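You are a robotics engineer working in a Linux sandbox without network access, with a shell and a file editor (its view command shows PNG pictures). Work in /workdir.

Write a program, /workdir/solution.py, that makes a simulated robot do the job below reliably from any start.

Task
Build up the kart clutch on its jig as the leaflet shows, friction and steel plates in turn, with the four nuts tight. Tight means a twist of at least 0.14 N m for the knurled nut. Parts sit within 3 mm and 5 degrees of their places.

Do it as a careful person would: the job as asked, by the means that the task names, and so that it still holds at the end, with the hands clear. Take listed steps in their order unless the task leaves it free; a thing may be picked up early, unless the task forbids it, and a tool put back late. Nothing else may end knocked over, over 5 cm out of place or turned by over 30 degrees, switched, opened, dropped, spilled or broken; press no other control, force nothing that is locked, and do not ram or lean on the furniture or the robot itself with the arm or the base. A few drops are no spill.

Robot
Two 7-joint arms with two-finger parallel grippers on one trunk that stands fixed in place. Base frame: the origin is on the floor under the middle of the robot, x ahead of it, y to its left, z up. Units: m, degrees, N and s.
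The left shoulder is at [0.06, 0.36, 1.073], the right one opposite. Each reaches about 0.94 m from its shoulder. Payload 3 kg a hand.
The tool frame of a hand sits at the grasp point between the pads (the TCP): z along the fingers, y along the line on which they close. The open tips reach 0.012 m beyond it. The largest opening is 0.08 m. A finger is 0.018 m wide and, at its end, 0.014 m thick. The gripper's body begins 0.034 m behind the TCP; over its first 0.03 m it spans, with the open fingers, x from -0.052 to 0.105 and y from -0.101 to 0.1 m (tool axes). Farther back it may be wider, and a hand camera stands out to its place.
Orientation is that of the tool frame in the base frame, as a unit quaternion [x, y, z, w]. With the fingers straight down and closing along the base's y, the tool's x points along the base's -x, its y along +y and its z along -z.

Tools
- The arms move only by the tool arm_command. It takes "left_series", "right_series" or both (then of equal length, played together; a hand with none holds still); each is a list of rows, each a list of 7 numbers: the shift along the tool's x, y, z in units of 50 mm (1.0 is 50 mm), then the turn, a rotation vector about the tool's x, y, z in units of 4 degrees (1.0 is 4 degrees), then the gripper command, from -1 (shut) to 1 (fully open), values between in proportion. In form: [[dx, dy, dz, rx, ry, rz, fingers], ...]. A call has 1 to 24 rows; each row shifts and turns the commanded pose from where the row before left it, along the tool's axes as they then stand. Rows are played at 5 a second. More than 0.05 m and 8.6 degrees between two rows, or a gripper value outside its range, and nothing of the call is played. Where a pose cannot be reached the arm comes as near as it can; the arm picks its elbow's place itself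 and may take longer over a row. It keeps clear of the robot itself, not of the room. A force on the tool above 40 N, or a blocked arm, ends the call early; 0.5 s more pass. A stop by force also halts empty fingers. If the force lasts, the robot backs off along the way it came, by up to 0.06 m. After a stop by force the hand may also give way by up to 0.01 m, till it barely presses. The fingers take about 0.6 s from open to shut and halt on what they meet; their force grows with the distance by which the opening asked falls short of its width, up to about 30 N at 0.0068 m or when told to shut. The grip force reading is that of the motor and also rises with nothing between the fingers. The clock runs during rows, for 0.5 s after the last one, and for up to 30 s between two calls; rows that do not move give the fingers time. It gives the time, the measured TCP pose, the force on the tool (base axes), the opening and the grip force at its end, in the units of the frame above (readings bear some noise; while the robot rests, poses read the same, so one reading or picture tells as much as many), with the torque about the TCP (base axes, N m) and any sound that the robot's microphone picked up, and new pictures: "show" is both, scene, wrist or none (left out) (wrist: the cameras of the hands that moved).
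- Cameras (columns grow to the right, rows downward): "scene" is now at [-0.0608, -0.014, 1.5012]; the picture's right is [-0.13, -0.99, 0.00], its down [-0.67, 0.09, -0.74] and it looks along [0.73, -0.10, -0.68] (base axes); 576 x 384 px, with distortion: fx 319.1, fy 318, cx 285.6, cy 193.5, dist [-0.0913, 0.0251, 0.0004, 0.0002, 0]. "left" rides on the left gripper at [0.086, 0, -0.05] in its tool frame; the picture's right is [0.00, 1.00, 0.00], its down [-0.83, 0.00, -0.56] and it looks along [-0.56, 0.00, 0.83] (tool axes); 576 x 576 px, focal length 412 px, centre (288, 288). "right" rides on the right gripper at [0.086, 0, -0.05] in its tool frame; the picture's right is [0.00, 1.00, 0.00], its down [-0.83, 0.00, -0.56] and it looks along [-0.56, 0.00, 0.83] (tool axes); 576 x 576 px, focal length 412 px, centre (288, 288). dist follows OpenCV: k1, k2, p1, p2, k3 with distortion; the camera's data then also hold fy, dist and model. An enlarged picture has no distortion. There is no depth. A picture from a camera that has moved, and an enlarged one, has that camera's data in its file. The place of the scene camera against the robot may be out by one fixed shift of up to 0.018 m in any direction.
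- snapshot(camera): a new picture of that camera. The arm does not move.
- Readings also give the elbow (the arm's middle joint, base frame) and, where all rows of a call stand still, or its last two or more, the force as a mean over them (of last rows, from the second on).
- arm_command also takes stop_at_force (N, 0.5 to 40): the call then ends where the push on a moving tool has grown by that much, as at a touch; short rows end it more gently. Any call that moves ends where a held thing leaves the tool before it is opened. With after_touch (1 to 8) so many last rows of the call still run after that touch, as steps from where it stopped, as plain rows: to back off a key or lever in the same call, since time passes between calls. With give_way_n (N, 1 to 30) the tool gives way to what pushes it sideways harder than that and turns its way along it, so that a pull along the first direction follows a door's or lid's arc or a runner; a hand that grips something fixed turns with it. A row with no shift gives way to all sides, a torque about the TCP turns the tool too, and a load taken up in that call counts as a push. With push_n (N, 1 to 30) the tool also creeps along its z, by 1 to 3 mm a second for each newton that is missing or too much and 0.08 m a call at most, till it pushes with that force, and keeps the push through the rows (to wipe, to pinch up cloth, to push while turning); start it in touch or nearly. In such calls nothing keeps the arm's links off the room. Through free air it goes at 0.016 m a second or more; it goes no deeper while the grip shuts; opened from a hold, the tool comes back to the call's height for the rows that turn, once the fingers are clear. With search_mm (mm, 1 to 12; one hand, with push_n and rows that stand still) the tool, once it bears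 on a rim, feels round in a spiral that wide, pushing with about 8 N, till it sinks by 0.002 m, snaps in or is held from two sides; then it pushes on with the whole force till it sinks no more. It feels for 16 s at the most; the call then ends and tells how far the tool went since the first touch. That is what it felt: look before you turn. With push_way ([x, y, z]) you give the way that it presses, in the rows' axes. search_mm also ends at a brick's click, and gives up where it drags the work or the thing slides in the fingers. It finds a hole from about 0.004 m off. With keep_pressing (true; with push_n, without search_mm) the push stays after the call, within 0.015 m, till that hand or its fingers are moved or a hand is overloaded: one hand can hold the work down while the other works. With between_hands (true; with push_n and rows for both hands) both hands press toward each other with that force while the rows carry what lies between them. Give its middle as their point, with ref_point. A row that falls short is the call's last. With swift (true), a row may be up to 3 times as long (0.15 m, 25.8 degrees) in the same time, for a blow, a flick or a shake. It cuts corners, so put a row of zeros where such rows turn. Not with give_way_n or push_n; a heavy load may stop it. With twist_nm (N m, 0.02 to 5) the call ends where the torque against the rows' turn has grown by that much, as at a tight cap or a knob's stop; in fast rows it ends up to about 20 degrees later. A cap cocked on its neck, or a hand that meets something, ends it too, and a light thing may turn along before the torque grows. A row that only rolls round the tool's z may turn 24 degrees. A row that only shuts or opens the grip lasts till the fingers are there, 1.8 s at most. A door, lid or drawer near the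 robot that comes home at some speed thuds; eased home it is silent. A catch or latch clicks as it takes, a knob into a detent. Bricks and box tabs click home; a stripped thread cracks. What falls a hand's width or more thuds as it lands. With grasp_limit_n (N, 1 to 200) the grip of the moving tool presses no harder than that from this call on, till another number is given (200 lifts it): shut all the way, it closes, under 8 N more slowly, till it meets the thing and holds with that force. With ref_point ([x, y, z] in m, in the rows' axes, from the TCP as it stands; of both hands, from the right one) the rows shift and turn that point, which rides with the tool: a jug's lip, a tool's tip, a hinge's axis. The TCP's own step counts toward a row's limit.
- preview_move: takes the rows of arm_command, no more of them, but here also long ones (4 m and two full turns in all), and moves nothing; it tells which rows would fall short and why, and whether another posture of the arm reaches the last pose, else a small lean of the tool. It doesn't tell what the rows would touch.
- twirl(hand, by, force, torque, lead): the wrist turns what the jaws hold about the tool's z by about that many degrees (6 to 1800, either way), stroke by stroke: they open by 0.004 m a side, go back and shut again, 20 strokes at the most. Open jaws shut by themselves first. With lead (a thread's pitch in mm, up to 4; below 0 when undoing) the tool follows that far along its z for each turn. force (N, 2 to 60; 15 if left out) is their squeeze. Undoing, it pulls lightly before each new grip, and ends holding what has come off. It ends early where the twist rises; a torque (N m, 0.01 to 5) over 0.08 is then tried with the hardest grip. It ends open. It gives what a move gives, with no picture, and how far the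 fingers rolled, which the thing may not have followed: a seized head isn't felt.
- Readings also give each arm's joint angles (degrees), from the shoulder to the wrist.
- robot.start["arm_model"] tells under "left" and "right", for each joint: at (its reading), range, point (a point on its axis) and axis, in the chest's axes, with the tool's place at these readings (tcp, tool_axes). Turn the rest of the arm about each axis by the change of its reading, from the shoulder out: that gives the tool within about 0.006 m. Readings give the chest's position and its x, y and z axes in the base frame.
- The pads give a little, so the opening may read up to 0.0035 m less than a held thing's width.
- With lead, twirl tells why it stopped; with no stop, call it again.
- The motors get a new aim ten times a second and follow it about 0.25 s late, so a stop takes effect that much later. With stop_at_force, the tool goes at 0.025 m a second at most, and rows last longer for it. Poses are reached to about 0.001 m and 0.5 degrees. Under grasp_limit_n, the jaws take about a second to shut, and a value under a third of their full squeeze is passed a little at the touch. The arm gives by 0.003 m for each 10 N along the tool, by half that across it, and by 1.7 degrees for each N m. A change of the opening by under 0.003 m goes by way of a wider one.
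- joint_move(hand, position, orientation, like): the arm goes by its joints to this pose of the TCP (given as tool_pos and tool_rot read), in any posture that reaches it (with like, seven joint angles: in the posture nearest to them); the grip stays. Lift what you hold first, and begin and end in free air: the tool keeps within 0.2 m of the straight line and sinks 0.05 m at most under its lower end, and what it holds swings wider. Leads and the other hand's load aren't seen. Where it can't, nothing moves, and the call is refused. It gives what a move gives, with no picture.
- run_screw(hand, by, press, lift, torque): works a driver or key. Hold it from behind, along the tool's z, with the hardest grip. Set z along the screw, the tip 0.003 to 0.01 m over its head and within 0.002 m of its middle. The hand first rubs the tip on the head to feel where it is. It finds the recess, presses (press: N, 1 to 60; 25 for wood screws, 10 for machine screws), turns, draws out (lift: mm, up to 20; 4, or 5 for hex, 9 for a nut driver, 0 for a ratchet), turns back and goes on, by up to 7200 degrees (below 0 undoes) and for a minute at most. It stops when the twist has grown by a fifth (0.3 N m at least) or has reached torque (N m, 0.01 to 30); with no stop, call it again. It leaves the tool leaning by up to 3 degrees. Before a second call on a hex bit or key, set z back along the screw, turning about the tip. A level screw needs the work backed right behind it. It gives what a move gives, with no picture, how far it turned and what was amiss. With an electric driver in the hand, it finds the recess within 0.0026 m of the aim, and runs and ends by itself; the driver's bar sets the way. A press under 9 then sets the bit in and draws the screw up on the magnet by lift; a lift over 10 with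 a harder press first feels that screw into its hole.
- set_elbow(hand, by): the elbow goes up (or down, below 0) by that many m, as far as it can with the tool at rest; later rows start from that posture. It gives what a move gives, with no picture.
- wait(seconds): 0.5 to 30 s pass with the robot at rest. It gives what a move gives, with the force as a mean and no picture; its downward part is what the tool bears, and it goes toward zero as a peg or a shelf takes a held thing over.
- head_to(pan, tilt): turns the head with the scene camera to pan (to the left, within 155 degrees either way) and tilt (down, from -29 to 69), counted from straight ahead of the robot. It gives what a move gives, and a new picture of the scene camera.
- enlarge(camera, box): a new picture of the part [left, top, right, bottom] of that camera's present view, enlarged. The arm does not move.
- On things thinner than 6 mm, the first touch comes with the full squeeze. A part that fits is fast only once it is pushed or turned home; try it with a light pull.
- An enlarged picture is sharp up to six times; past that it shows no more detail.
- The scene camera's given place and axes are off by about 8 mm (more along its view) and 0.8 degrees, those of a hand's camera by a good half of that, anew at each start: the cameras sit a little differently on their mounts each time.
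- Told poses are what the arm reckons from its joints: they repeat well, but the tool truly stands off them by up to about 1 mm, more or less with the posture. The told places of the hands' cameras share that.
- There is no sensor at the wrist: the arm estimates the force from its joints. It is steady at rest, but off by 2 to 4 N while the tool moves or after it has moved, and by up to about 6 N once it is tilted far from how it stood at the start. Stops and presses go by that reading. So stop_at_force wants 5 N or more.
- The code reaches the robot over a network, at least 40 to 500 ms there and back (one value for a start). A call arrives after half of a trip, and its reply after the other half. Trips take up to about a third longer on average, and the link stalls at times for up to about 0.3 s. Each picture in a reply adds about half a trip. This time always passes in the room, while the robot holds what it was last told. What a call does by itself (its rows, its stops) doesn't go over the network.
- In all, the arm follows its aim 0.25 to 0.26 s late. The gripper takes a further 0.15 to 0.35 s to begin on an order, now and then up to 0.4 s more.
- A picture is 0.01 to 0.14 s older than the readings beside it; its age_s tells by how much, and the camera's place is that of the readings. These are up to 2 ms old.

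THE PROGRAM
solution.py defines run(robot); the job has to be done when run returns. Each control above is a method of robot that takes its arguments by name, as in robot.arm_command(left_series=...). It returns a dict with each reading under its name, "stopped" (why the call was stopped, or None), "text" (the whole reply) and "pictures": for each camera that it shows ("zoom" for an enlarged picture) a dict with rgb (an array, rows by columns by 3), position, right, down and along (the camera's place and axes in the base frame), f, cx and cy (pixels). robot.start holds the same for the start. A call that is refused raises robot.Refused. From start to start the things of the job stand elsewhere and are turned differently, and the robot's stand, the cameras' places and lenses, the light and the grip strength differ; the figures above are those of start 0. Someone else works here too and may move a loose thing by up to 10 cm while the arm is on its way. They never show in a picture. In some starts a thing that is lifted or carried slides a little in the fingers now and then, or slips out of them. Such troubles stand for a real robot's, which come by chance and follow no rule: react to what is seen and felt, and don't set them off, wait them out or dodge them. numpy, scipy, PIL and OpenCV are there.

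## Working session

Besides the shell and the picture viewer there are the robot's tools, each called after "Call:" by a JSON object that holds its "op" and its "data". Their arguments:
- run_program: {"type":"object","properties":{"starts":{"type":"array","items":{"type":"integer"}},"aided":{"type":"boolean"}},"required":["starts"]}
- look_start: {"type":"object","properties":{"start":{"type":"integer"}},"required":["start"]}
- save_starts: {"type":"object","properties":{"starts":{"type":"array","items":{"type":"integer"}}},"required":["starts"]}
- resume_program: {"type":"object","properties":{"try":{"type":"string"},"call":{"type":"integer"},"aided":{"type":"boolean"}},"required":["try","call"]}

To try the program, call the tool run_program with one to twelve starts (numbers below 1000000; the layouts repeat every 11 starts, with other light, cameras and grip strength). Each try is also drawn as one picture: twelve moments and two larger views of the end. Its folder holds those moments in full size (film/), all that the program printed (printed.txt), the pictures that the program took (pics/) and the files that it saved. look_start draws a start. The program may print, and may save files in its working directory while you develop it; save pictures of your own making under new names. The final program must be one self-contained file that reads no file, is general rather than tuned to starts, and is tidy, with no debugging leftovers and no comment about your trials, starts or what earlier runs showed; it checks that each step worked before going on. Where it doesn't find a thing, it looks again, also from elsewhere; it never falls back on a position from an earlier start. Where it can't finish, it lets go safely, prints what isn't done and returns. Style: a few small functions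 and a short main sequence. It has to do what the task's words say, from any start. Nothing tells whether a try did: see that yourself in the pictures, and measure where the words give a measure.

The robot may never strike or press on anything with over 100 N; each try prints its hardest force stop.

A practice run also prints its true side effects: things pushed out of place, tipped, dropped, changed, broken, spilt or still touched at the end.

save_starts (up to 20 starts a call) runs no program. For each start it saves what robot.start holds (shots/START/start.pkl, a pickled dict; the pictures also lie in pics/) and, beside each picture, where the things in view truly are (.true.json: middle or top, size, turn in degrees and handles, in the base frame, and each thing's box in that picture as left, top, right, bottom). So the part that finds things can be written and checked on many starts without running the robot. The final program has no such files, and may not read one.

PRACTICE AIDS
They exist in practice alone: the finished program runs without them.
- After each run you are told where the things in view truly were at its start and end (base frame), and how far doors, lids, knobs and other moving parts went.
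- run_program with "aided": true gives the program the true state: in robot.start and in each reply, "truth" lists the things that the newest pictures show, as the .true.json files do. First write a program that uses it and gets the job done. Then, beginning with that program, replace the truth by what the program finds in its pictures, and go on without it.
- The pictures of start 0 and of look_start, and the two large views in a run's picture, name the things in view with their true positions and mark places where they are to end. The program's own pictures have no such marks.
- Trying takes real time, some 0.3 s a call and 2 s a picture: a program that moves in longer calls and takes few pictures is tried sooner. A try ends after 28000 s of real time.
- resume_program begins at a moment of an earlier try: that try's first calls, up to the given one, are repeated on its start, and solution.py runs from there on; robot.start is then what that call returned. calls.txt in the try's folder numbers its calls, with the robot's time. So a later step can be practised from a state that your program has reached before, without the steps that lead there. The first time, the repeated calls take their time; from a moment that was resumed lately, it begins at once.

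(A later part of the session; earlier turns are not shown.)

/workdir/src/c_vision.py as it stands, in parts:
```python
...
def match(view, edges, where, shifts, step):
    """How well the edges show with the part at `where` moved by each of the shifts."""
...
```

Call:
{"op": "run_program", "data": {"starts": [12,13,14,16,17,18,19,20], "aided": true}}

```text
start 12: the program ran to its end; ended at 1406 s after 578 calls; force stops 0; side effects: none; picture: runs/027_start12/film.png
truly, at the start (base frame, m): bronze sleeve middle [0.756, -0.087, 0.749], turned -73.0 degrees; clutch basket middle [0.87, -0.35, 0.763], turned -84.0 degrees; thrust washer middle [0.732, -0.291, 0.75], turned -90.0 degrees; clutch hub middle [0.865, -0.579, 0.77], turned -93.0 degrees; friction plate middle [0.689, 0.057, 0.754], turned -77.0 degrees; steel plate middle [0.683, -0.403, 0.753], turned -82.0 degrees; friction plate middle [0.654, 0.213, 0.754], turned -77.0 degrees; steel plate middle [0.706, -0.562, 0.753], turned -82.0 degrees; friction plate middle [0.845, 0.188, 0.754], turned -88.0 degrees; pusher middle [0.723, -0.135, 0.758], turned -90.0 degrees; release bearing middle [0.743, -0.225, 0.744], turned -67.0 degrees; pressure plate middle [0.851, 0.028, 0.76], turned -88.0 degrees; clutch spring middle [0.724, -0.042, 0.754], turned -66.0 degrees; clutch spring middle [0.67, -0.117, 0.754], turned -107.0 degrees; clutch spring middle [0.71, -0.086, 0.754], turned -81.0 degrees; clutch spring middle [0.651, -0.158, 0.754], turned -99.0 degrees
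truly, at the end (base frame, m): clutch basket middle [0.834, -0.17, 0.785], turned -45.0 degrees; clutch hub middle [0.835, -0.171, 0.813], turned 0.0 degrees; friction plate middle [0.835, -0.17, 0.789], turned -180.0 degrees; friction plate middle [0.835, -0.17, 0.794], turned -90.0 degrees; friction plate middle [0.835, -0.17, 0.8], turned -90.0 degrees; release bearing middle [0.837, -0.169, 0.814], turned -88.0 degrees; pressure plate middle [0.851, 0.028, 0.76], turned -88.0 degrees; clutch spring middle [0.724, -0.043, 0.754], turned -66.0 degrees; clutch spring middle [0.67, -0.117, 0.754], turned -107.0 degrees; clutch spring middle [0.71, -0.086, 0.754], turned -81.0 degrees; clutch spring middle [0.651, -0.158, 0.754], turned -99.0 degrees; knurled nut middle [0.613, -0.105, 0.745], turned -82.0 degrees; knurled nut middle [0.615, -0.061, 0.745], turned -67.0 degrees; knurled nut middle [0.609, -0.308, 0.745], turned -66.0 degrees; knurled nut middle [0.644, -0.241, 0.745], turned -79.0 degrees; plate rest middle [0.694, -0.483, 0.746], turned -82.0 degrees
Looking again, as the right arm was stopped in row 1 (right hand): the held thing left the tool; the commanded pose is now the measured one.
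Looking again, as it was dropped for a test.
Looking again, as it was dropped for a test.
Looking again, as it was dropped for a test.
Looking again, as it was dropped for a test.
Looking again, as it was dropped for a test.
Looking again, as the release bearing is out of reach.
Looking again, as the release bearing is out of reach.
Looking again, as the release bearing is out of reach.
Looking again, as the release bearing is out of reach.
Looking again, as the release bearing is out of reach.
Looking again, as the release bearing is out of reach.
Looking again, as the release bearing is out of reach.
Stopped, as the release bearing could not be built in. Not done: release bearing, pressure plate, clutch spring, clutch spring, clutch spring, clutch spring, knurled nut, knurled nut, knurled nut, knurled nut

start 13: the program ran to its end; ended at 953 s after 313 calls; force stops 0; side effects: none; picture: runs/027_start13/film.png
truly, at the start (base frame, m): bronze sleeve middle [0.731, -0.071, 0.749], turned -73.0 degrees; clutch basket middle [0.852, -0.343, 0.763], turned -108.0 degrees; thrust washer middle [0.72, -0.24, 0.75], turned -90.0 degrees; clutch hub middle [0.913, -0.535, 0.77], turned -54.0 degrees; friction plate middle [0.652, 0.036, 0.754], turned -96.0 degrees; steel plate middle [0.661, -0.356, 0.753], turned -83.0 degrees; friction plate middle [0.669, 0.196, 0.754], turned -96.0 degrees; steel plate middle [0.68, -0.515, 0.753], turned -83.0 degrees; friction plate middle [0.839, 0.177, 0.754], turned -83.0 degrees; pusher middle [0.713, -0.123, 0.758], turned -90.0 degrees; release bearing middle [0.709, -0.176, 0.744], turned -81.0 degrees; pressure plate middle [0.859, 0.018, 0.76], turned -83.0 degrees; clutch spring middle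 [0.672, -0.08, 0.754], turned -95.0 degrees; clutch spring middle [0.746, -0.015, 0.754], turned -94.0 degrees; clutch spring middle [0.657, -0.187, 0.754], turned -82.0 degrees; clutch spring middle [0.749, -0.173, 0.754], turned -80.0 degrees
truly, at the end (base frame, m): clutch basket middle [0.835, -0.17, 0.785], turned -89.0 degrees; thrust washer middle [0.816, -0.178, 0.787], turned -90.0 degrees; clutch hub middle [0.913, -0.535, 0.77], turned -54.0 degrees; friction plate middle [0.652, 0.036, 0.754], turned -96.0 degrees; steel plate middle [0.661, -0.356, 0.753], turned -83.0 degrees; friction plate middle [0.669, 0.196, 0.754], turned -96.0 degrees; steel plate middle [0.68, -0.515, 0.753], turned -83.0 degrees; friction plate middle [0.839, 0.177, 0.754], turned -83.0 degrees; release bearing middle [0.709, -0.176, 0.744], turned -81.0 degrees; pressure plate middle [0.859, 0.018, 0.76], turned -83.0 degrees; clutch spring middle [0.672, -0.08, 0.754], turned -95.0 degrees; clutch spring middle [0.746, -0.015, 0.754], turned -94.0 degrees; clutch spring middle [0.657, -0.187, 0.754], turned -82.0 degrees; clutch spring middle [0.675, -0.151, 0.754], turned -80.0 degrees; knurled nut middle [0.634, -0.094, 0.745], turned -89.0 degrees; knurled nut middle [0.596, -0.156, 0.745], turned -86.0 degrees
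Looking again, as it was dropped for a test.
Looking again, as it was dropped for a test.
Looking again, as the thrust washer is out of reach.
Looking again, as the thrust washer is out of reach.
Looking again, as the thrust washer is out of reach.
Looking again, as the thrust washer is out of reach.
Looking again, as the thrust washer is out of reach.
Looking again, as the thrust washer is out of reach.
Looking again, as the thrust washer is out of reach.
Stopped, as the thrust washer could not be built in. Not done: thrust washer, clutch hub, friction plate, steel plate, friction plate, steel plate, friction plate, pusher, release bearing, pressure plate, clutch spring, clutch spring, clutch spring, clutch spring, knurled nut, knurled nut, knurled nut, knurled nut

start 14: the program ran to its end; ended at 2988 s after 1167 calls; force stops 0; side effects: none; picture: runs/027_start14/film.png
truly, at the start (base frame, m): bronze sleeve middle [0.862, -0.079, 0.749], turned -98.0 degrees; clutch basket middle [0.856, -0.327, 0.763], turned -121.0 degrees; thrust washer middle [0.723, -0.244, 0.75], turned -79.0 degrees; clutch hub middle [0.86, -0.58, 0.77], turned -75.0 degrees; friction plate middle [0.679, 0.044, 0.754], turned -81.0 degrees; steel plate middle [0.647, -0.386, 0.753], turned -87.0 degrees; friction plate middle [0.653, 0.202, 0.754], turned -81.0 degrees; steel plate middle [0.655, -0.545, 0.753], turned -87.0 degrees; friction plate middle [0.82, 0.239, 0.754], turned -82.0 degrees; pusher middle [0.718, -0.107, 0.758], turned -86.0 degrees; release bearing middle [0.788, -0.074, 0.744], turned -59.0 degrees; pressure plate middle [0.843, 0.08, 0.76], turned -82.0 degrees; clutch spring middle [0.717, -0.173, 0.754], turned -101.0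 degrees; clutch spring middle [0.665, -0.127, 0.754], turned -75.0 degrees; clutch spring middle [0.655, -0.216, 0.754], turned -81.0 degrees; clutch spring middle [0.678, -0.168, 0.754], turned -109.0 degrees
truly, at the end (base frame, m): bronze sleeve middle [0.835, -0.17, 0.771], turned -99.0 degrees; clutch basket middle [0.835, -0.17, 0.785], turned -94.0 degrees; clutch hub middle [0.835, -0.17, 0.813], turned -3.0 degrees; friction plate middle [0.835, -0.17, 0.789], turned -94.0 degrees; friction plate middle [0.835, -0.17, 0.794], turned -94.0 degrees; friction plate middle [0.835, -0.17, 0.799], turned -94.0 degrees; release bearing middle [0.834, -0.171, 0.809], turned -114.0 degrees; pressure plate middle [0.835, -0.17, 0.809], turned -93.0 degrees; clutch spring middle [0.854, -0.152, 0.82], turned -78.0 degrees; clutch spring middle [0.814, -0.188, 0.82], turned -49.0 degrees; clutch spring middle [0.817, -0.15, 0.82], turned -97.0 degrees; knurled nut middle [0.815, -0.189, 0.839], turned 179.0 degrees; knurled nut middle [0.855, -0.152, 0.839], turned -156.0 degrees; knurled nut middle [0.853, -0.191, 0.839], turned -109.0 degrees; knurled nut middle [0.813, -0.213, 0.817], turned 56.0 degrees; plate rest middle [0.651, -0.465, 0.746], turned -87.0 degrees
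Looking again, as it was dropped for a test.
Looking again, as it was dropped for a test.
Looking again, as it was dropped for a test.
Looking again, as it was dropped for a test.
Looking again, as it was dropped for a test.
Looking again, as the right arm was stopped in row 8 (right hand): the held thing left the tool; the commanded pose is now the measured one.
Looking again, as the knurled nut is not where it was.
Looking again, as the knurled nut is out of reach.
Looking again, as the knurled nut is out of reach.
Looking again, as the knurled nut is not where it was.
Looking again, as the knurled nut is not where it was.
Looking again, as the knurled nut is not where it was.
Looking again, as the knurled nut is out of reach.
Looking again, as the knurled nut is out of reach.
Stopped, as the knurled nut could not be built in. Not done: knurled nut

start 16: the program ran to its end; ended at 1345 s after 647 calls; force stops 0; side effects: none; picture: runs/027_start16/film.png
truly, at the start (base frame, m): bronze sleeve middle [0.708, -0.049, 0.749], turned -74.0 degrees; clutch basket middle [0.856, -0.36, 0.763], turned -64.0 degrees; thrust washer middle [0.727, -0.249, 0.75], turned -98.0 degrees; clutch hub middle [0.817, -0.551, 0.77], turned -112.0 degrees; friction plate middle [0.677, 0.073, 0.754], turned -92.0 degrees; steel plate middle [0.639, -0.39, 0.753], turned -90.0 degrees; friction plate middle [0.683, 0.233, 0.754], turned -92.0 degrees; steel plate middle [0.639, -0.55, 0.753], turned -90.0 degrees; friction plate middle [0.833, 0.134, 0.754], turned -80.0 degrees; pusher middle [0.716, -0.12, 0.758], turned -76.0 degrees; release bearing middle [0.739, -0.185, 0.744], turned -94.0 degrees; pressure plate middle [0.862, -0.023, 0.76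], turned -80.0 degrees; clutch spring middle [0.652, -0.032, 0.754], turned -96.0 degrees; clutch spring middle [0.662, -0.12, 0.754], turned -91.0 degrees; clutch spring middle [0.752, -0.074, 0.754], turned -88.0 degrees; clutch spring middle [0.725, -0.372, 0.754], turned -116.0 degrees
truly, at the end (base frame, m): clutch basket middle [0.835, -0.17, 0.785], turned -44.0 degrees; clutch hub middle [0.835, -0.171, 0.813], turned -90.0 degrees; friction plate middle [0.835, -0.17, 0.789], turned -90.0 degrees; friction plate middle [0.835, -0.17, 0.794], turned -89.0 degrees; friction plate middle [0.835, -0.17, 0.8], turned -90.0 degrees; release bearing middle [0.635, -0.19, 0.744], turned -94.0 degrees; pressure plate middle [0.862, -0.023, 0.76], turned -80.0 degrees; clutch spring middle [0.652, -0.032, 0.754], turned -96.0 degrees; clutch spring middle [0.708, -0.056, 0.754], turned -99.0 degrees; clutch spring middle [0.725, -0.372, 0.754], turned -116.0 degrees; knurled nut middle [0.596, -0.024, 0.745], turned -104.0 degrees; knurled nut middle [0.68, -0.186, 0.745], turned -63.0 degrees; knurled nut middle [0.652, -0.083, 0.745], turned -97.0 degrees; knurled nut middle [0.667, -0.242, 0.745], turned -104.0 degrees; plate rest middle [0.639, -0.47, 0.746], turned -90.0 degrees; washer rest middle [0.725, -0.249, 0.744], turned -95.0 degrees
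Looking again, as it was dropped for a test.
Looking again, as it was dropped for a test.
Looking again, as it was dropped for a test.
Looking again, as it was dropped for a test.
Looking again, as the pusher is not where it was.
Looking again, as the pusher is not where it was.
Looking again, as the pusher is not where it was.
Looking again, as the pusher is out of reach.
Looking again, as the fingers missed the pusher.
Looking again, as the pusher is out of reach.
Looking again, as the pusher is not where it was.
Stopped, as the pusher could not be built in. Not done: pusher, release bearing, pressure plate, clutch spring, clutch spring, clutch spring, clutch spring, knurled nut, knurled nut, knurled nut, knurled nut

start 17: the program ran to its end; ended at 1693 s after 837 calls; force stops 1, the hardest at 40 N; side effects: none; picture: runs/027_start17/film.png
truly, at the start (base frame, m): bronze sleeve middle [0.749, -0.043, 0.749], turned -124.0 degrees; clutch basket middle [0.864, -0.356, 0.763], turned -72.0 degrees; thrust washer middle [0.735, -0.31, 0.75], turned -95.0 degrees; clutch hub middle [0.839, -0.536, 0.77], turned -98.0 degrees; friction plate middle [0.644, 0.044, 0.754], turned -94.0 degrees; steel plate middle [0.637, -0.357, 0.753], turned -89.0 degrees; friction plate middle [0.655, 0.204, 0.754], turned -94.0 degrees; steel plate middle [0.64, -0.517, 0.753], turned -89.0 degrees; friction plate middle [0.843, 0.177, 0.754], turned -90.0 degrees; pusher middle [0.725, -0.129, 0.758], turned -87.0 degrees; release bearing middle [0.728, -0.238, 0.744], turned -103.0 degrees; pressure plate middle [0.842, 0.017, 0.76], turned -90.0 degrees; clutch spring middle [0.681, -0.087, 0.754], turned -85.0 degrees; clutch spring middle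 [0.68, -0.133, 0.754], turned -58.0 degrees; clutch spring middle [0.781, -0.091, 0.754], turned -74.0 degrees; clutch spring middle [0.675, -0.247, 0.754], turned -113.0 degrees
truly, at the end (base frame, m): bronze sleeve middle [0.835, -0.17, 0.771], turned -139.0 degrees; clutch basket middle [0.835, -0.17, 0.785], turned -44.0 degrees; clutch hub middle [0.835, -0.17, 0.813], turned 1.0 degrees; friction plate middle [0.836, -0.17, 0.789], turned -134.0 degrees; friction plate middle [0.835, -0.17, 0.794], turned -89.0 degrees; friction plate middle [0.836, -0.17, 0.8], turned -89.0 degrees; pusher middle [0.835, -0.17, 0.803], turned -101.0 degrees; pressure plate middle [0.835, -0.17, 0.809], turned -89.0 degrees; clutch spring middle [0.658, -0.084, 0.749], turned -99.0 degrees; clutch spring middle [0.815, -0.15, 0.82], turned -103.0 degrees; clutch spring middle [0.854, -0.15, 0.82], turned -45.0 degrees; knurled nut middle [0.625, -0.072, 0.745], turned -77.0 degrees; knurled nut middle [0.607, -0.133, 0.745], turned -123.0 degrees; knurled nut middle [0.627, -0.196, 0.745], turned -99.0 degrees; knurled nut middle [0.632, -0.263, 0.745], turned -109.0 degrees; plate rest middle [0.639, -0.437, 0.746], turned -89.0 degrees
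Looking again, as it was dropped for a test.
Looking again, as it was dropped for a test.
Looking again, as it was dropped for a test.
Looking again, as it was dropped for a test.
Looking again, as it was dropped for a test.
Looking again, as it was dropped for a test.
Looking again, as it was dropped for a test.
Looking again, as it was dropped for a test.
Looking again, as it was dropped for a test.
Looking again, as it was dropped for a test.
Looking again, as the clutch spring is not where it was.
Looking again, as the clutch spring is not where it was.
Looking again, as the clutch spring is not where it was.
Looking again, as the clutch spring is not where it was.
Looking again, as the clutch spring is not where it was.
Looking again, as the clutch spring is not where it was.
Looking again, as the clutch spring is not where it was.
Looking again, as the clutch spring is not where it was.
Stopped, as the clutch spring could not be built in. Not done: clutch spring, knurled nut, knurled nut, knurled nut, knurled nut

start 18: the program ran to its end; ended at 1208 s after 563 calls; force stops 0; side effects: none; picture: runs/027_start18/film.png
truly, at the start (base frame, m): bronze sleeve middle [0.747, -0.079, 0.749], turned -84.0 degrees; clutch basket middle [0.889, -0.363, 0.763], turned -103.0 degrees; thrust washer middle [0.72, -0.292, 0.75], turned -113.0 degrees; clutch hub middle [0.878, -0.526, 0.77], turned -112.0 degrees; friction plate middle [0.656, 0.051, 0.754], turned -95.0 degrees; steel plate middle [0.66, -0.415, 0.753], turned -67.0 degrees; friction plate middle [0.669, 0.211, 0.754], turned -95.0 degrees; steel plate middle [0.722, -0.563, 0.753], turned -67.0 degrees; friction plate middle [0.827, 0.142, 0.754], turned -84.0 degrees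; pusher middle [0.724, -0.141, 0.758], turned -94.0 degrees; release bearing middle [0.747, -0.194, 0.744], turned -57.0 degrees; pressure plate middle [0.844, -0.017, 0.76], turned -84.0 degrees; clutch spring middle [0.679, -0.07, 0.754], turned -75.0 degrees; clutch spring middle [0.675, -0.13, 0.754], turned -70.0 degrees; clutch spring middle [0.663, -0.2, 0.754], turned -89.0 degrees; clutch spring middle [0.667, -0.271, 0.754], turned -109.0 degrees
truly, at the end (base frame, m): bronze sleeve middle [0.835, -0.17, 0.771], turned -76.0 degrees; clutch basket middle [0.834, -0.17, 0.785], turned -45.0 degrees; clutch hub middle [0.835, -0.17, 0.813], turned 179.0 degrees; friction plate middle [0.834, -0.17, 0.789], turned -89.0 degrees; friction plate middle [0.834, -0.17, 0.794], turned -90.0 degrees; friction plate middle [0.834, -0.17, 0.8], turned -90.0 degrees; pusher middle [0.754, -0.143, 0.75], turned -98.0 degrees; release bearing middle [0.695, -0.23, 0.744], turned -57.0 degrees; pressure plate middle [0.844, -0.017, 0.76], turned -84.0 degrees; clutch spring middle [0.679, -0.07, 0.754], turned -75.0 degrees; clutch spring middle [0.675, -0.13, 0.754], turned -70.0 degrees; clutch spring middle [0.663, -0.2, 0.754], turned -89.0 degrees; clutch spring middle [0.667, -0.271, 0.754], turned -109.0 degrees; knurled nut middle [0.631, -0.078, 0.745], turned -86.0 degrees; knurled nut middle [0.604, -0.132, 0.745], turned -82.0 degrees; knurled nut middle [0.612, -0.204, 0.745], turned -98.0 degrees
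Looking again, as it was dropped for a test.
Looking again, as it was dropped for a test.
Looking again, as it was dropped for a test.
Looking again, as it was dropped for a test.
Looking again, as it was dropped for a test.
Looking again, as it was dropped for a test.
Looking again, as it was dropped for a test.
Looking again, as the pusher is not where it was.
Looking again, as the pusher is not where it was.
Looking again, as the pusher is not where it was.
Looking again, as the pusher is not where it was.
Looking again, as the pusher is not where it was.
Looking again, as the pusher is not where it was.
Looking again, as the pusher is not where it was.
Stopped, as the pusher could not be built in. Not done: pusher, release bearing, pressure plate, clutch spring, clutch spring, clutch spring, clutch spring, knurled nut, knurled nut, knurled nut, knurled nut

start 19: the program ran to its end; ended at 1741 s after 769 calls; force stops 0; side effects: none; picture: runs/027_start19/film.png
truly, at the start (base frame, m): bronze sleeve middle [0.722, -0.087, 0.749], turned -82.0 degrees; clutch basket middle [0.835, -0.337, 0.763], turned -108.0 degrees; thrust washer middle [0.718, -0.25, 0.75], turned -95.0 degrees; clutch hub middle [0.832, -0.507, 0.77], turned -64.0 degrees; friction plate middle [0.665, 0.014, 0.754], turned -87.0 degrees; steel plate middle [0.677, -0.424, 0.753], turned -90.0 degrees; friction plate middle [0.657, 0.174, 0.754], turned -87.0 degrees; steel plate middle [0.676, -0.584, 0.753], turned -90.0 degrees; friction plate middle [0.828, 0.167, 0.754], turned -92.0 degrees; pusher middle [0.735, -0.135, 0.758], turned -85.0 degrees; release bearing middle [0.709, -0.183, 0.744], turned -87.0 degrees; pressure plate middle [0.822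, 0.007, 0.76], turned -92.0 degrees; clutch spring middle [0.672, -0.107, 0.754], turned -93.0 degrees; clutch spring middle [0.661, -0.15, 0.754], turned -90.0 degrees; clutch spring middle [0.671, -0.208, 0.754], turned -94.0 degrees; clutch spring middle [0.7, -0.308, 0.754], turned -104.0 degrees
truly, at the end (base frame, m): bronze sleeve middle [0.835, -0.17, 0.771], turned -142.0 degrees; clutch basket middle [0.836, -0.17, 0.785], turned -89.0 degrees; clutch hub middle [0.835, -0.171, 0.813], turned 0.0 degrees; friction plate middle [0.836, -0.171, 0.789], turned -89.0 degrees; steel plate middle [0.837, -0.215, 0.806], turned -88.0 degrees; friction plate middle [0.657, 0.174, 0.754], turned -87.0 degrees; steel plate middle [0.677, -0.586, 0.753], turned -91.0 degrees; friction plate middle [0.828, 0.167, 0.754], turned -92.0 degrees; release bearing middle [0.709, -0.183, 0.744], turned -87.0 degrees; pressure plate middle [0.822, 0.007, 0.76], turned -92.0 degrees; clutch spring middle [0.672, -0.107, 0.754], turned -93.0 degrees; clutch spring middle [0.661, -0.15, 0.754], turned -90.0 degrees; clutch spring middle [0.671, -0.208, 0.754], turned -94.0 degrees; clutch spring middle [0.7, -0.308, 0.754], turned -104.0 degrees; knurled nut middle [0.601, -0.097, 0.745], turned -75.0 degrees; knurled nut middle [0.618, -0.144, 0.745], turned -76.0 degrees
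Looking again, as it was dropped for a test.
Looking again, as it was dropped for a test.
Looking again, as it was dropped for a test.
Looking again, as the steel plate did not go into its place.
Looking again, as the steel plate did not go into its place.
Looking again, as the steel plate did not go into its place.
Looking again, as the steel plate did not go into its place.
Looking again, as the steel plate did not go into its place.
Looking again, as the steel plate did not go into its place.
Looking again, as the steel plate did not go into its place.
Stopped, as the steel plate could not be built in. Not done: steel plate, friction plate, steel plate, friction plate, pusher, release bearing, pressure plate, clutch spring, clutch spring, clutch spring, clutch spring, knurled nut, knurled nut, knurled nut, knurled nut

start 20: the program ran to its end; ended at 1613 s after 713 calls; force stops 0; side effects: none; picture: runs/027_start20/film.png
truly, at the start (base frame, m): bronze sleeve middle [0.755, -0.089, 0.749], turned -96.0 degrees; clutch basket middle [0.811, -0.394, 0.763], turned -86.0 degrees; thrust washer middle [0.724, -0.258, 0.75], turned -87.0 degrees; clutch hub middle [0.819, -0.534, 0.77], turned -91.0 degrees; friction plate middle [0.67, 0.019, 0.754], turned -88.0 degrees; steel plate middle [0.651, -0.384, 0.753], turned -93.0 degrees; friction plate middle [0.665, 0.179, 0.754], turned -88.0 degrees; steel plate middle [0.643, -0.544, 0.753], turned -93.0 degrees; friction plate middle [0.826, 0.167, 0.754], turned -78.0 degrees; pusher middle [0.725, -0.142, 0.758], turned -90.0 degrees; release bearing middle [0.751, -0.192, 0.744], turned -92.0 degrees; pressure plate middle [0.861, 0.011, 0.76], turned -78.0 degrees; clutch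 spring middle [0.653, -0.101, 0.754], turned -113.0 degrees; clutch spring middle [0.792, -0.267, 0.754], turned -100.0 degrees; clutch spring middle [0.671, -0.167, 0.754], turned -110.0 degrees; clutch spring middle [0.652, -0.27, 0.754], turned -82.0 degrees
truly, at the end (base frame, m): clutch basket middle [0.836, -0.17, 0.785], turned -94.0 degrees; clutch hub middle [0.835, -0.17, 0.813], turned -3.0 degrees; friction plate middle [0.836, -0.17, 0.789], turned -94.0 degrees; friction plate middle [0.835, -0.17, 0.794], turned -94.0 degrees; steel plate middle [0.835, -0.17, 0.797], turned -94.0 degrees; friction plate middle [0.836, -0.17, 0.799], turned -95.0 degrees; pusher middle [0.835, -0.17, 0.803], turned -109.0 degrees; release bearing middle [0.835, -0.17, 0.809], turned -101.0 degrees; pressure plate middle [0.835, -0.17, 0.809], turned 176.0 degrees; clutch spring middle [0.816, -0.15, 0.82], turned -113.0 degrees; clutch spring middle [0.815, -0.188, 0.82], turned -119.0 degrees; clutch spring middle [0.855, -0.151, 0.82], turned -82.0 degrees; clutch spring middle [0.853, -0.19, 0.82], turned -54.0 degrees; knurled nut middle [0.853, -0.19, 0.839], turned -108.0 degrees; knurled nut middle [0.815, -0.188, 0.839], turned -166.0 degrees; knurled nut middle [0.817, -0.15, 0.839], turned -68.0 degrees
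Looking again, as it was dropped for a test.
Looking again, as it was dropped for a test.
Looking again, as it was dropped for a test.
Looking again, as it was dropped for a test.
Looking again, as it was dropped for a test.
Looking again, as it was dropped for a test.
Looking again, as it was dropped for a test.
Looking again, as it was dropped for a test.
The clutch is built up and its four nuts are tight.
```

```bash
cd /workdir; grep -h -c DROP runs/027*/log.txt; for s in 12 13 14 16 17 18 19 20; do echo == $s; grep -E "DROP|examined" runs/027_start$s/log.txt | awk '/DROP/{n=0} {if(n<3)print; n++}' | sed -E 's/ +/ /g; s/\[([0-9]+) [0-9]+s w[0-9]+\]/\1/' | cut -c1-190; done
```

```text
5
2
5
4
10
7
3
8
== 12
44 examined pusher [ 723.56 -135.68 747.96] yaw 0.0 tilt 0.0 q 0.60 [-0.55 0.07 -0.04] True T[723, -135, 748, 768] y-90.0 t0
46 examined clutch spring [724.49 -42.85 739.9 ] yaw 0.0 tilt 0.0 q 0.67 [-1.11 0.01 -0.1 ] True T[724, -42, 740, 768] y-66.0 t0
85 examined bronze sleeve [766.65 -59.95 739.63] yaw -0.0 tilt 0.0 q 0.65 [ 0.08 0.88 -0.37] True T[766, -60, 740, 758] y-63.0 t0
136 DROP clutch hub 0.04 [ 865.12 -580.06 751.8 ]
154 examined clutch hub [ 864.92 -580.2 739.76] yaw 86.5 tilt 0.0 q 0.60 [-0.03 0.06 -0.24] True T[864, -579, 740, 800] y-93.0 t0
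176 DROP friction plate 0.52 [716.5 13.72 852.3 ]
198 examined friction plate [720.73 13.66 760.23] yaw 99.9 tilt 8.4 q 0.64 [-2.95 1.74 8.23] True T[720, 14, 752, 773] y-80.0 t9
200 examined clutch spring [ 778.62 -232.4 717.96] yaw -0.0 tilt 11.4 q 0.39 [ 12.85 10.15 -22.04] True T[651, -158, 740, 768] y-99.0 t0
227 DROP steel plate 0.21 [ 682.46 -405.2 815. ]
249 examined steel plate [ 683.12 -405.44 752.01] yaw 53.5 tilt 0.0 q 0.71 [0.08 0.15 0.01] True T[683, -405, 752, 754] y-81.0 t0
251 examined clutch spring [725.25 -42.85 739.73] yaw 0.0 tilt 0.0 q 0.70 [-0.42 0.15 -0.27] True T[724, -43, 740, 768] y-66.0 t0
367 DROP pusher 0.46 [ 729.23 -136.76 851.86]
389 examined pusher [ 730.98 -136.37 754.27] yaw -0.0 tilt 0.0 q 0.54 [-3.7 -0.33 6.27] True T[729, -136, 756, 776] y-87.0 t0
417 DROP release bearing 0.98 [ 835.82 -170.93 819.53]
435 examined release bearing [981.5 -76.15 732.72] yaw -0.3 tilt 29.0 q 0.35 [ 0.46 6.76 -7.28] True T[837, -169, 802, 826] y-88.0 t27
437 examined release bearing [975.71 -82.7 741.04] yaw -0.2 tilt 14.8 q 0.34 [-5.33 0.21 1.04] True T[837, -169, 802, 826] y-88.0 t27
== 13
44 examined pusher [ 712.29 -121.77 748.3 ] yaw 0.0 tilt 0.0 q 0.66 [-0.34 0.85 0.4 ] True T[713, -123, 748, 768] y-90.0 t0
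46 examined clutch spring [ 749.47 -172.28 740.13] yaw -0.0 tilt 0.0 q 0.73 [-0.24 1. 0.23] True T[749, -173, 740, 768] y-80.0 t0
67 DROP bronze sleeve 0.61 [ 767.17 -104.84 810.4 ]
85 examined bronze sleeve [699.54 -46.06 740.27] yaw -0.0 tilt 0.0 q 0.73 [-1.06 1.58 0.37] True T[700, -47, 740, 758] y-117.0 t0
125 DROP thrust washer 0.8 [ 821.01 -177.38 818.8 ]
143 examined thrust washer [ 992.02 -369.99 745.22] yaw 0.5 tilt 7.5 q 0.32 [12.39 0.3 -3.68] True T[816, -178, 776, 798] y-90.0 t26
145 examined thrust washer [ 999.05 -372.13 739.4 ] yaw -0.9 tilt 26.9 q 0.33 [19.42 -1.85 -9.5 ] True T[816, -178, 776, 798] y-90.0 t26
== 14
123 DROP clutch hub 0.58 [ 847.38 -414.56 819.48]
140 examined clutch hub [ 853.6 -414.94 739.75] yaw 45.5 tilt 0.0 q 0.65 [ 0.2 -0.12 -0.05] True T[854, -414, 740, 800] y-45.0 t0
215 DROP steel plate 0.88 [ 834.6 -170.62 836.1 ]
290 DROP release bearing 0.99 [ 834.68 -170.1 818.12]
404 DROP knurled nut 0.15 [611.33 -98.28 792.29]
422 examined knurled nut [610.53 -98.94 739.98] yaw 9.7 tilt 0.0 q 0.74 [-0.56 -0.61 0.18] True T?
499 DROP knurled nut 0.92 [ 815.93 -190.24 850.8 ]
517 examined knurled nut [1000.82 -132.47 733.25] yaw -13.6 tilt 5.1 q 0.40 [ 2.23 8.46 -6.55] False T?
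519 examined knurled nut [ 994.91 -134.44 740.85] yaw -10.9 tilt 13.5 q 0.35 [-3.68 6.49 1.05] False T?
== 16
44 examined pusher [ 715.55 -120.37 747.84] yaw 0.0 tilt 0.0 q 0.64 [-0.64 0.15 0.14] True T[716, -120, 748, 768] y-76.0 t0
64 DROP bronze sleeve 0.34 [708.54 -48.92 810.5 ]
82 examined bronze sleeve [708.5 -49.24 739.55] yaw -0.0 tilt 0.0 q 0.73 [ 0.12 0.02 -0.15] True T[708, -49, 740, 758] y-73.0 t0
120 DROP thrust washer 0.62 [ 765.19 -221.05 819.2 ]
138 examined thrust washer [ 729.63 -225.88 748.75] yaw -0.0 tilt 0.0 q 0.77 [-0.23 0.37 0.05] True T[730, -226, 749, 752] y-74.0 t180
265 DROP friction plate 0.88 [677.72 73.31 814.1 ]
289 examined friction plate [680.46 73.87 751.15] yaw 41.0 tilt 0.0 q 0.71 [ 0.53 0.56 -0.55] True T[679, 74, 752, 755] y-94.0 t0
317 DROP pusher 0.43 [ 730.55 -126.16 852.04]
339 examined clutch spring [708.18 -56.65 740.42] yaw -0.0 tilt 0.0 q 0.74 [-0.73 0.04 0.72] True T[708, -56, 740, 768] y-99.0 t0
341 examined pusher [ 733.87 -117.79 750.84] yaw -0.2 tilt 6.9 q 0.37 [-3.18 0.81 3.14] True T[731, -119, 751, 781] y-76.0 t51
== 17
44 examined knurled nut [ 608.13 -132.44 740.96] yaw 13.0 tilt 0.0 q 0.62 [-0.18 0.91 0.06] True T[625, -72, 740, 751] y-77.0 t0
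46 examined clutch spring [ 675.41 -247.31 741.92] yaw 0.0 tilt 0.0 q 0.62 [-0.82 0.09 1.02] True T[675, -247, 740, 768] y-113.0 t0
48 examined friction plate [845.35 175.89 752.32] yaw -0.2 tilt 0.0 q 0.62 [ 0.44 -0.66 -0.58] True T[843, 177, 752, 755] y-90.0 t0
76 DROP bronze sleeve 0.13 [750.56 -42.26 770. ]
94 examined bronze sleeve [750.73 -42.86 741.14] yaw -0.0 tilt 0.0 q 0.60 [-0.84 0.95 0.24] True T[749, -43, 740, 758] y-124.0 t0
123 DROP clutch basket 0.61 [ 857.14 -306.04 810.8 ]
140 examined clutch basket [ 857.4 -305.48 741.59] yaw 23.8 tilt 0.0 q 0.62 [0.97 0.58 0.69] True T[856, -304, 740, 787] y-65.0 t0
163 DROP thrust washer 0.88 [ 836.16 -170.23 811.3 ]
179 DROP clutch hub 0.92 [ 835.74 -170.53 808.3 ]
196 DROP friction plate 0.65 [740.64 -63.11 853. ]
218 examined clutch spring [ 780.39 -232.66 716.7 ] yaw 0.2 tilt 12.5 q 0.37 [ 16.16 7.78 -24.2 ] True T[680, -133, 740, 768] y-58.0 t0
220 examined clutch spring [ 780.64 -229.85 720.48] yaw -0.0 tilt 10.8 q 0.36 [ 16.41 10.59 -20.42] True T[680, -133, 740, 768] y-58.0 t0
253 DROP steel plate 0.42 [ 651.3 -346.58 852.6 ]
275 examined steel plate [ 651.48 -346.95 753.17] yaw 1.2 tilt 0.0 q 0.66 [0.46 0.99 0.27] True T[651, -346, 752, 754] y-89.0 t0
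277 examined clutch spring [ 674.37 -249.38 731.24] yaw 0.0 tilt 14.4 q 0.42 [ 7.23 11.46 -9.66] True T[675, -247, 740, 768] y-113.0 t0
321 DROP friction plate 0.35 [664.04 188.92 853.09]
343 examined friction plate [659.09 188.81 752.57] yaw 38.8 tilt 0.0 q 0.63 [ 0.47 0.77 -0.33] True T[657, 189, 752, 755] y-96.0 t0
345 examined clutch spring [ 778.19 -231.42 718.67] yaw -0.0 tilt 11.8 q 0.36 [ 13.15 10.13 -22.23] True T[680, -133, 740, 768] y-58.0 t0
390 DROP friction plate 0.35 [842.94 177.17 855.92]
414 examined friction plate [845.27 175.41 751.62] yaw -0.1 tilt 0.0 q 0.63 [ 1.02 -0.34 -1.28] True T[843, 176, 752, 755] y-90.0 t0
416 examined clutch spring [ 779.66 -229.25 717.69] yaw 0.2 tilt 8.2 q 0.36 [ 15.24 11.89 -23.21] True T[680, -133, 740, 768] y-58.0 t0
494 DROP release bearing 0.12 [ 728.7 -237.96 784.3 ]
512 examined release bearing [ 729.41 -238.59 740.62] yaw -0.0 tilt 0.0 q 0.72 [-0.05 -0.14 -0.28] True T[728, -238, 740, 748] y-103.0 t0
514 examined clutch spring [657.29 -79.35 733.72] yaw -0.2 tilt 24.8 q 0.47 [-3.05 11.74 -7.18] True T[658, -84, 738, 759] y-99.0 t90
540 DROP pressure plate 0.42 [823.59 20.52 854. ]
562 examined pressure plate [825.74 17.4 752.55] yaw -0.1 tilt 0.0 q 0.60 [-0.27 -0.54 -0.35] True T[824, 18, 752, 768] y-90.0 t0
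564 examined clutch spring [ 776.7 -227.08 717.91] yaw 0.0 tilt 14.2 q 0.37 [ 11.68 14.17 -22.99] True T[680, -133, 740, 768] y-58.0 t0
== 18
63 DROP bronze sleeve 0.73 [ 824.04 -159.14 811.1 ]
81 examined bronze sleeve [710.67 -52.5 740.81] yaw 0.0 tilt 0.0 q 0.77 [-0.51 -1.23 0.41] True T[711, -52, 740, 758] y-61.0 t0
117 DROP thrust washer 0.4 [ 730.51 -282.34 818.4 ]
135 examined thrust washer [ 731.38 -282.72 749.79] yaw -0.0 tilt 0.0 q 0.82 [-0.58 -0.16 0.39] True T[732, -282, 749, 752] y-112.0 t0
173 DROP friction plate 0.18 [655.93 50.42 807.7 ]
195 examined friction plate [656.64 50.81 751.32] yaw 40.3 tilt 0.0 q 0.73 [-0.03 0.18 -1.08] True T[656, 51, 752, 755] y-95.0 t0
220 DROP steel plate 0.9 [ 835.05 -170.99 833. ]
276 DROP steel plate 0.31 [ 721.92 -563.91 844.5 ]
298 examined steel plate [ 721.55 -563.76 752.62] yaw 22.4 tilt 0.0 q 0.79 [ 0.46 -0.42 0.22] True T[722, -563, 752, 754] y-68.0 t0
325 DROP friction plate 0.88 [656.37 50.27 815.6 ]
349 examined friction plate [650.83 52.16 751.47] yaw 39.4 tilt 0.0 q 0.75 [ 0.54 -0.33 -0.93] True T[650, 52, 752, 755] y-96.0 t0
375 DROP pusher 0.35 [ 737.12 -144.76 853.6 ]
397 examined pusher [ 762.11 -230.44 756.33] yaw -0.1 tilt 5.6 q 0.49 [-3.19 -3.03 7.93] True T[754, -143, 740, 759] y-98.0 t0
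420 examined pusher [ 764.55 -230.02 754.36] yaw 0.3 tilt 7.7 q 0.49 [-0.79 -2.73 5.96] True T[754, -143, 740, 759] y-98.0 t0
== 19
65 DROP clutch basket 0.54 [ 835.32 -321.43 809.6 ]
82 examined clutch basket [ 835.72 -319.03 741.05] yaw 73.8 tilt 0.0 q 0.70 [1.16 0.72 0.35] True T[836, -319, 740, 787] y-106.0 t0
103 DROP thrust washer 0.05 [ 716.54 -249.84 762. ]
121 examined thrust washer [ 717.68 -249.52 749.8 ] yaw -0.0 tilt 0.0 q 0.72 [0.52 1.16 0.1 ] True T[718, -250, 749, 752] y-94.0 t0
176 DROP steel plate 0.77 [ 826.21 -183.44 854.3 ]
198 examined steel plate [1030.93 82.43 761.94] yaw 3.8 tilt 14.8 q 0.39 [-2.69 13.24 9.24] True T[834, -215, 788, 826] y-91.0 t19
200 examined steel plate [1027.7 88.13 756.2 ] yaw 4.4 tilt 27.7 q 0.43 [-5.92 18.94 3.5 ] True T[834, -215, 788, 826] y-91.0 t19
== 20
44 examined pusher [ 725.65 -142.4 747.9 ] yaw -0.0 tilt 0.0 q 0.67 [ 0.3 -0.14 0.1 ] True T[725, -142, 748, 768] y-90.0 t0
81 DROP clutch basket 0.4 [ 813.12 -377.66 809.68]
98 examined clutch basket [ 814.25 -376.73 740.26] yaw 3.2 tilt 0.0 q 0.73 [0.48 0.12 0.46] True T[814, -376, 740, 787] y-88.0 t0
123 DROP thrust washer 0.0 [ 724.28 -258.41 752.1 ]
141 examined thrust washer [ 724.27 -258.54 749.15] yaw -0.0 tilt 0.0 q 0.80 [ 0.08 -0.23 0.35] True T[724, -258, 749, 752] y-87.0 t0
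179 DROP friction plate 0.97 [ 836.55 -168.9 819. ]
249 DROP friction plate 0.46 [814.2 156.29 852.1 ]
273 examined friction plate [818.14 156.77 750.34] yaw 56.0 tilt 0.0 q 0.73 [ 0.84 0.37 -1.46] True T[817, 156, 752, 755] y-79.0 t0
317 DROP pusher 0.93 [ 836.76 -170.31 820.01]
340 DROP release bearing 0.95 [ 835.87 -170.76 824.8 ]
395 DROP clutch spring 0.41 [ 688.94 -165.89 852.8 ]
413 examined knurled nut [ 604.85 -193. 739.95] yaw 7.5 tilt 0.0 q 0.78 [-0.19 -0.03 0.15] True T?
415 examined clutch spring [ 687.78 -167.46 740.82] yaw 0.0 tilt 0.0 q 0.76 [-0.6 -0.27 1.02] True T[688, -167, 740, 768] y-107.0 t0
552 DROP knurled nut 0.28 [612.42 -89.97 835.6 ]
570 examined knurled nut [611.99 -90.37 740.07] yaw 1.5 tilt 0.0 q 0.79 [-0.26 -0.07 0.27] True T?
```

```bash
cd /workdir; python3 - <<'EOF'
import glob,re
for f in sorted(glob.glob('runs/0[12]*/log.txt')):
    L=open(f).read().split('\n')
    calls={int(l.split()[0]):(float(l.split()[1]),l.split()[3]) for l in open(f[:-7]+'calls.txt') if l.strip() and l.split()[0].isdigit()}
    pick=None;shut=None;n=0;hand=0
    for l in L:
        m=re.match(r'\[(\d+) (\d+)s w\d+\] (.*)',l)
        if not m: continue
        t=m.group(3)
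        if t.startswith('PICK'): pick=t; n+=1; hand=0
        if t.startswith('shut'): shut=(int(m.group(1)),int(m.group(2)))
        if t.startswith('in hand'):
            hand+=1
            v=re.findall(r'\[([^\]]*)\]',t); d=[float(x) for x in v[1].split()]; r=[float(x) for x in v[2].split()]
            if abs(d[2])>2.2 or max(map(abs,r[:2]))>4: print('   slide',f[5:-8],n,pick[5:35],d,r,'try',hand)
        if 'left the tool' in t or 'slipped out' in t or 'sits badly' in t:
            c=int(m.group(1))
            print('SLIP',f[5:-8],'pick#',n,pick[5:35],'|',t[8:60],'| looks',hand,[ (round(calls[k][0]-calls[shut[0]][0],1),calls[k][1][:3]) for k in range(shut[0]+1,min(c+1,shut[0]+8)) if k in calls])
EOF
```

```text
SLIP 023_start18 pick# 23 knurled nut right lean 0 merit | the right arm was stopped in row 3 (right hand): the | looks 6 [(1.8, 'arm'), (4.3, 'arm'), (4.4, 'enl'), (6.0, 'arm'), (7.1, 'arm'), (7.8, 'arm'), (9.1, 'arm')]
   slide 026_start11 14 pusher right lean 4 merit 20.6 [-0.07, 0.37, -3.99] [0.3, 0.31, -0.0] try 1
SLIP 026_start11 pick# 16 pressure plate left lean -35 m | the left arm was stopped in row 13 (left hand): the  | looks 0 [(1.7, 'arm'), (7.4, 'arm'), (10.9, 'arm'), (12.0, 'arm'), (15.3, 'arm'), (16.7, 'joi')]
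SLIP 026_start15 pick# 10 friction plate left lean 14 me | the friction plate slipped out of the fingers | looks 1 [(2.0, 'arm'), (4.5, 'arm'), (4.8, 'enl'), (10.7, 'arm'), (11.6, 'arm'), (13.0, 'arm'), (14.4, 'arm')]
SLIP 026_start15 pick# 14 pressure plate left lean -35 m | the left arm was stopped in row 3 (left hand): the h | looks 1 [(1.8, 'arm'), (6.1, 'arm'), (6.4, 'enl'), (9.5, 'arm'), (11.2, 'arm'), (16.2, 'arm'), (19.1, 'joi')]
SLIP 026_start35 pick# 3 clutch basket right lean 0 mer | the right arm was stopped in row 1 (right hand): the | looks 0 [(1.5, 'arm'), (2.4, 'arm')]
SLIP 027_start12 pick# 2 bronze sleeve right lean 7 mer | the right arm was stopped in row 1 (right hand): the | looks 0 [(1.4, 'arm'), (2.3, 'arm')]
SLIP 027_start14 pick# 25 knurled nut right lean 0 merit | the right arm was stopped in row 8 (right hand): the | looks 0 [(2.2, 'arm'), (4.5, 'arm')]
```

```bash
cd /workdir; show(){ awk -v a=$2 -v b=$3 '{n=substr($1,2)+0} n>=a&&n<=b' runs/027_start$1/log.txt | grep -v "  again" | sed -E 's/ +/ /g; s/\[([0-9]+) [0-9]+s w[0-9]+\]/\1/' | cut -c1-${4:-210}; }; echo 12; show 12 417 445; echo 13; show 13 125 160; echo 19; show 19 176 270
```

```text
12
417 DROP release bearing 0.98 [ 835.82 -170.93 819.53]
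419 SETBACK it was dropped for a test
425 seat release bearing [ 835.31 -170.84 815.13] yaw -0.1 tilt 0.6 q 0.34 [ 0.01 0.37 10.13] [0.26, 0.34] True T[837, -169, 802, 826] y-88.0 t27
427 seat release bearing [ 835.32 -171.19 805.25] yaw -0.1 tilt 0.2 q 0.33 [0.02 0.02 0.25] [0.33, 0.32] True T[837, -169, 802, 826] y-88.0 t27
435 examined release bearing [981.5 -76.15 732.72] yaw -0.3 tilt 29.0 q 0.35 [ 0.46 6.76 -7.28] True T[837, -169, 802, 826] y-88.0 t27
437 examined release bearing [975.71 -82.7 741.04] yaw -0.2 tilt 14.8 q 0.34 [-5.33 0.21 1.04] True T[837, -169, 802, 826] y-88.0 t27
439 examined release bearing [ 997.86 -116.62 720.81] yaw 0.6 tilt 27.2 q 0.33 [ 18.29 -10.2 -19.19] True T[837, -169, 802, 826] y-88.0 t27
441 examined release bearing [1001.37 -97.88 720.83] yaw -0.0 tilt 10.2 q 0.28 [ 21.79 8.54 -19.17] True T[837, -169, 802, 826] y-88.0 t27
443 examined release bearing [963.04 65.54 756.77] yaw -1.7 tilt 21.9 q 0.32 [-20.32 -4.42 16.77] True T[837, -169, 802, 826] y-88.0 t27
13
125 DROP thrust washer 0.8 [ 821.01 -177.38 818.8 ]
127 SETBACK it was dropped for a test
133 seat thrust washer [ 834.54 -169.63 780.35] yaw 0.0 tilt 0.1 q 0.18 [0.03 0.06 0.45] [0.18, 0.23] True T[816, -178, 776, 798] y-90.0 t26
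135 seat thrust washer [ 834.54 -169.73 780.32] yaw 0.0 tilt 0.2 q 0.17 [ 0.03 -0.04 0.42] [0.17, 0.22] True T[816, -178, 776, 798] y-90.0 t26
143 examined thrust washer [ 992.02 -369.99 745.22] yaw 0.5 tilt 7.5 q 0.32 [12.39 0.3 -3.68] True T[816, -178, 776, 798] y-90.0 t26
145 examined thrust washer [ 999.05 -372.13 739.4 ] yaw -0.9 tilt 26.9 q 0.33 [19.42 -1.85 -9.5 ] True T[816, -178, 776, 798] y-90.0 t26
147 examined thrust washer [980.73 -77.7 761.26] yaw 0.1 tilt 19.2 q 0.41 [-10.9 -1.14 12.36] True T[816, -178, 776, 798] y-90.0 t26
149 examined thrust washer [1007.39 -79.01 737.87] yaw -0.0 tilt 26.5 q 0.62 [ 15.77 -2.45 -11.03] True T[816, -178, 776, 798] y-90.0 t26
149 survey 20 [(' plate', 661, -356, 0.74), (' plate', 680, -515, 0.72), (' plate', 653, 36, 0.71), (' plate', 860, 18, 0.67), (' plate', 669, 195, 0.67), ('ch hub', 913, -535, 0.61), ('ed nut', 602, -252, 0.76
149 SETBACK the thrust washer is out of reach
155 seat thrust washer [ 834.53 -169.83 780.03] yaw 0.0 tilt 0.1 q 0.18 [ 0.03 -0.14 0.13] [0.18, 0.22] True T[816, -178, 776, 798] y-90.0 t26
157 seat thrust washer [ 834.52 -169.66 779.94] yaw 0.0 tilt 0.2 q 0.15 [0.01 0.03 0.04] [0.15, 0.22] True T[816, -178, 776, 798] y-90.0 t26
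19
176 DROP steel plate 0.77 [ 826.21 -183.44 854.3 ]
178 SETBACK it was dropped for a test
185 seat steel plate [ 834.39 -169.47 789.68] yaw 0.8 tilt 0.5 q 0.49 [-0.38 0.18 -1.22] [0.35, 0.49] False T[834, -215, 788, 826] y-91.0 t19
189 seat steel plate [ 834.63 -170.25 789.65] yaw -2.1 tilt 0.6 q 0.44 [-0.14 -0.6 -1.25] [0.34, 0.44] False T[834, -215, 788, 826] y-91.0 t19
198 examined steel plate [1030.93 82.43 761.94] yaw 3.8 tilt 14.8 q 0.39 [-2.69 13.24 9.24] True T[834, -215, 788, 826] y-91.0 t19
200 examined steel plate [1027.7 88.13 756.2 ] yaw 4.4 tilt 27.7 q 0.43 [-5.92 18.94 3.5 ] True T[834, -215, 788, 826] y-91.0 t19
202 examined steel plate [ 946.19 -194.52 734.48] yaw 17.7 tilt 26.5 q 0.31 [ 24.7 -3.53 -18.22] False T[834, -215, 788, 826] y-91.0 t19
204 examined steel plate [ 941.15 -198.54 747.67] yaw 29.6 tilt 23.6 q 0.24 [19.66 -7.55 -5.03] False T[834, -215, 788, 826] y-91.0 t19
206 examined steel plate [1111.75 -237.57 756.72] yaw 42.3 tilt 20.3 q 0.32 [-20.68 10.52 4.02] True T[834, -215, 788, 826] y-91.0 t19
208 examined steel plate [1119.03 -227.36 766.99] yaw 42.2 tilt 25.5 q 0.58 [-13.39 20.73 14.29] False T[834, -215, 788, 826] y-91.0 t19
210 examined steel plate [1140.11 94.56 779.07] yaw 2.9 tilt 19.2 q 0.46 [ 1.09 -1.94 0.37] True T[834, -215, 788, 826] y-91.0 t19
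210 survey 20 [(' plate', 656, 173, 0.75), (' plate', 676, -584, 0.67), ('ed nut', 601, -97, 0.82), ('ed nut', 595, -238, 0.8), ('ed nut', 617, -144, 0.8), (' plate', 823, 7, 0.64), ('ed nut', 634, -186, 0.72),
210 PICK steel plate right lean 4 merit 17.79 yaws 0 0 tilt 0.0
213 hover steel plate [ 676.45 -583.85 752.7 ] yaw 0.0 tilt 0.0 q 0.70 [ 0.13 0.31 -0. ] T[676, -584, 752, 754] y-90.0 t0
216 shut 50.8 0.0 [-0.28 0.95 0.4 ] [ 0.3 -0.5 -1.3]
219 in hand steel plate [ 833.19 -169.58 851.85] yaw -0.1 tilt 0.4 q 0.61 [ 0.05 0.02 -0.45] [-0.23 -0.08 -0.38] T[833, -170, 851, 854] y-90.0 t0
221 lowered [ 0.43 -0.25 7.35] [-0.2 1.1 0.5]
224 in hand steel plate [ 834.75 -169.45 854.12] yaw 0.2 tilt 0.1 q 0.62 [-0.24 0.25 -0.13] [-0.03 -0.05 0.08] T[835, -170, 854, 856] y-90.0 t0
226 lowered [0.38 0.01 7.22] [-1. 1.6 -1.5]
229 in hand steel plate [ 834.5 -170.25 853.55] yaw 0.2 tilt 0.1 q 0.61 [ 0.25 -0.19 0.23] [-0.04 0.03 0.04] T[835, -171, 853, 855] y-90.0 t0
231 lowered [ 0.43 -0.38 7.45] [-1.6 1.1 -2.2]
234 in hand steel plate [ 835.41 -169.33 854.27] yaw 0.1 tilt 0.2 q 0.62 [ 0.17 -0.11 0.02] [ 0.07 0.02 -0.13] T[835, -170, 853, 856] y-90.0 t0
236 lowered [ 1.2 -0.2 7.77] [-0.8 0.3 0.3]
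239 in hand steel plate [ 834.44 -169.44 853.11] yaw 0.0 tilt 0.1 q 0.60 [-0.43 0.29 -0.56] [-0.01 0.07 0.05] T[835, -170, 852, 855] y-90.0 t0
241 lowered [0.39 0.2 6.61] [-1.3 -0.1 -1.3]
244 in hand steel plate [ 835.29 -169.43 854.15] yaw -0.1 tilt 0.2 q 0.62 [ 0.03 -0.34 0.54] [-0.03 -0.09 -0.03] T[836, -170, 854, 856] y-90.0 t0
246 lowered [-0.2 -0.14 7.65] [-1.2 -0.1 -0.9]
249 in hand steel plate [ 834.4 -169.25 852.7 ] yaw 0.2 tilt 0.2 q 0.61 [-0.13 -0.3 -0.25] [-0.01 0.18 0.05] T[835, -170, 852, 855] y-90.0 t0
251 lowered [ 0.3 -0.24 7.6 ] [-0.4 -0.7 -0.1]
254 in hand steel plate [ 835.52 -169.09 853.3 ] yaw 0.1 tilt 0.2 q 0.61 [0.41 0.41 0. ] [-0.01 -0.1 -0.04] T[836, -170, 853, 855] y-90.0 t0
256 lowered [ 0.2 -0.32 7.11] [ 1. 0.2 -2.1]
262 SETBACK the steel plate did not go into its place
269 seat steel plate [ 834.18 -170.03 789.86] yaw 0.6 tilt 0.3 q 0.48 [-0.58 -0.38 -1.04] [0.38, 0.48] False T[837, -214, 783, 830] y-88.0 t24
```

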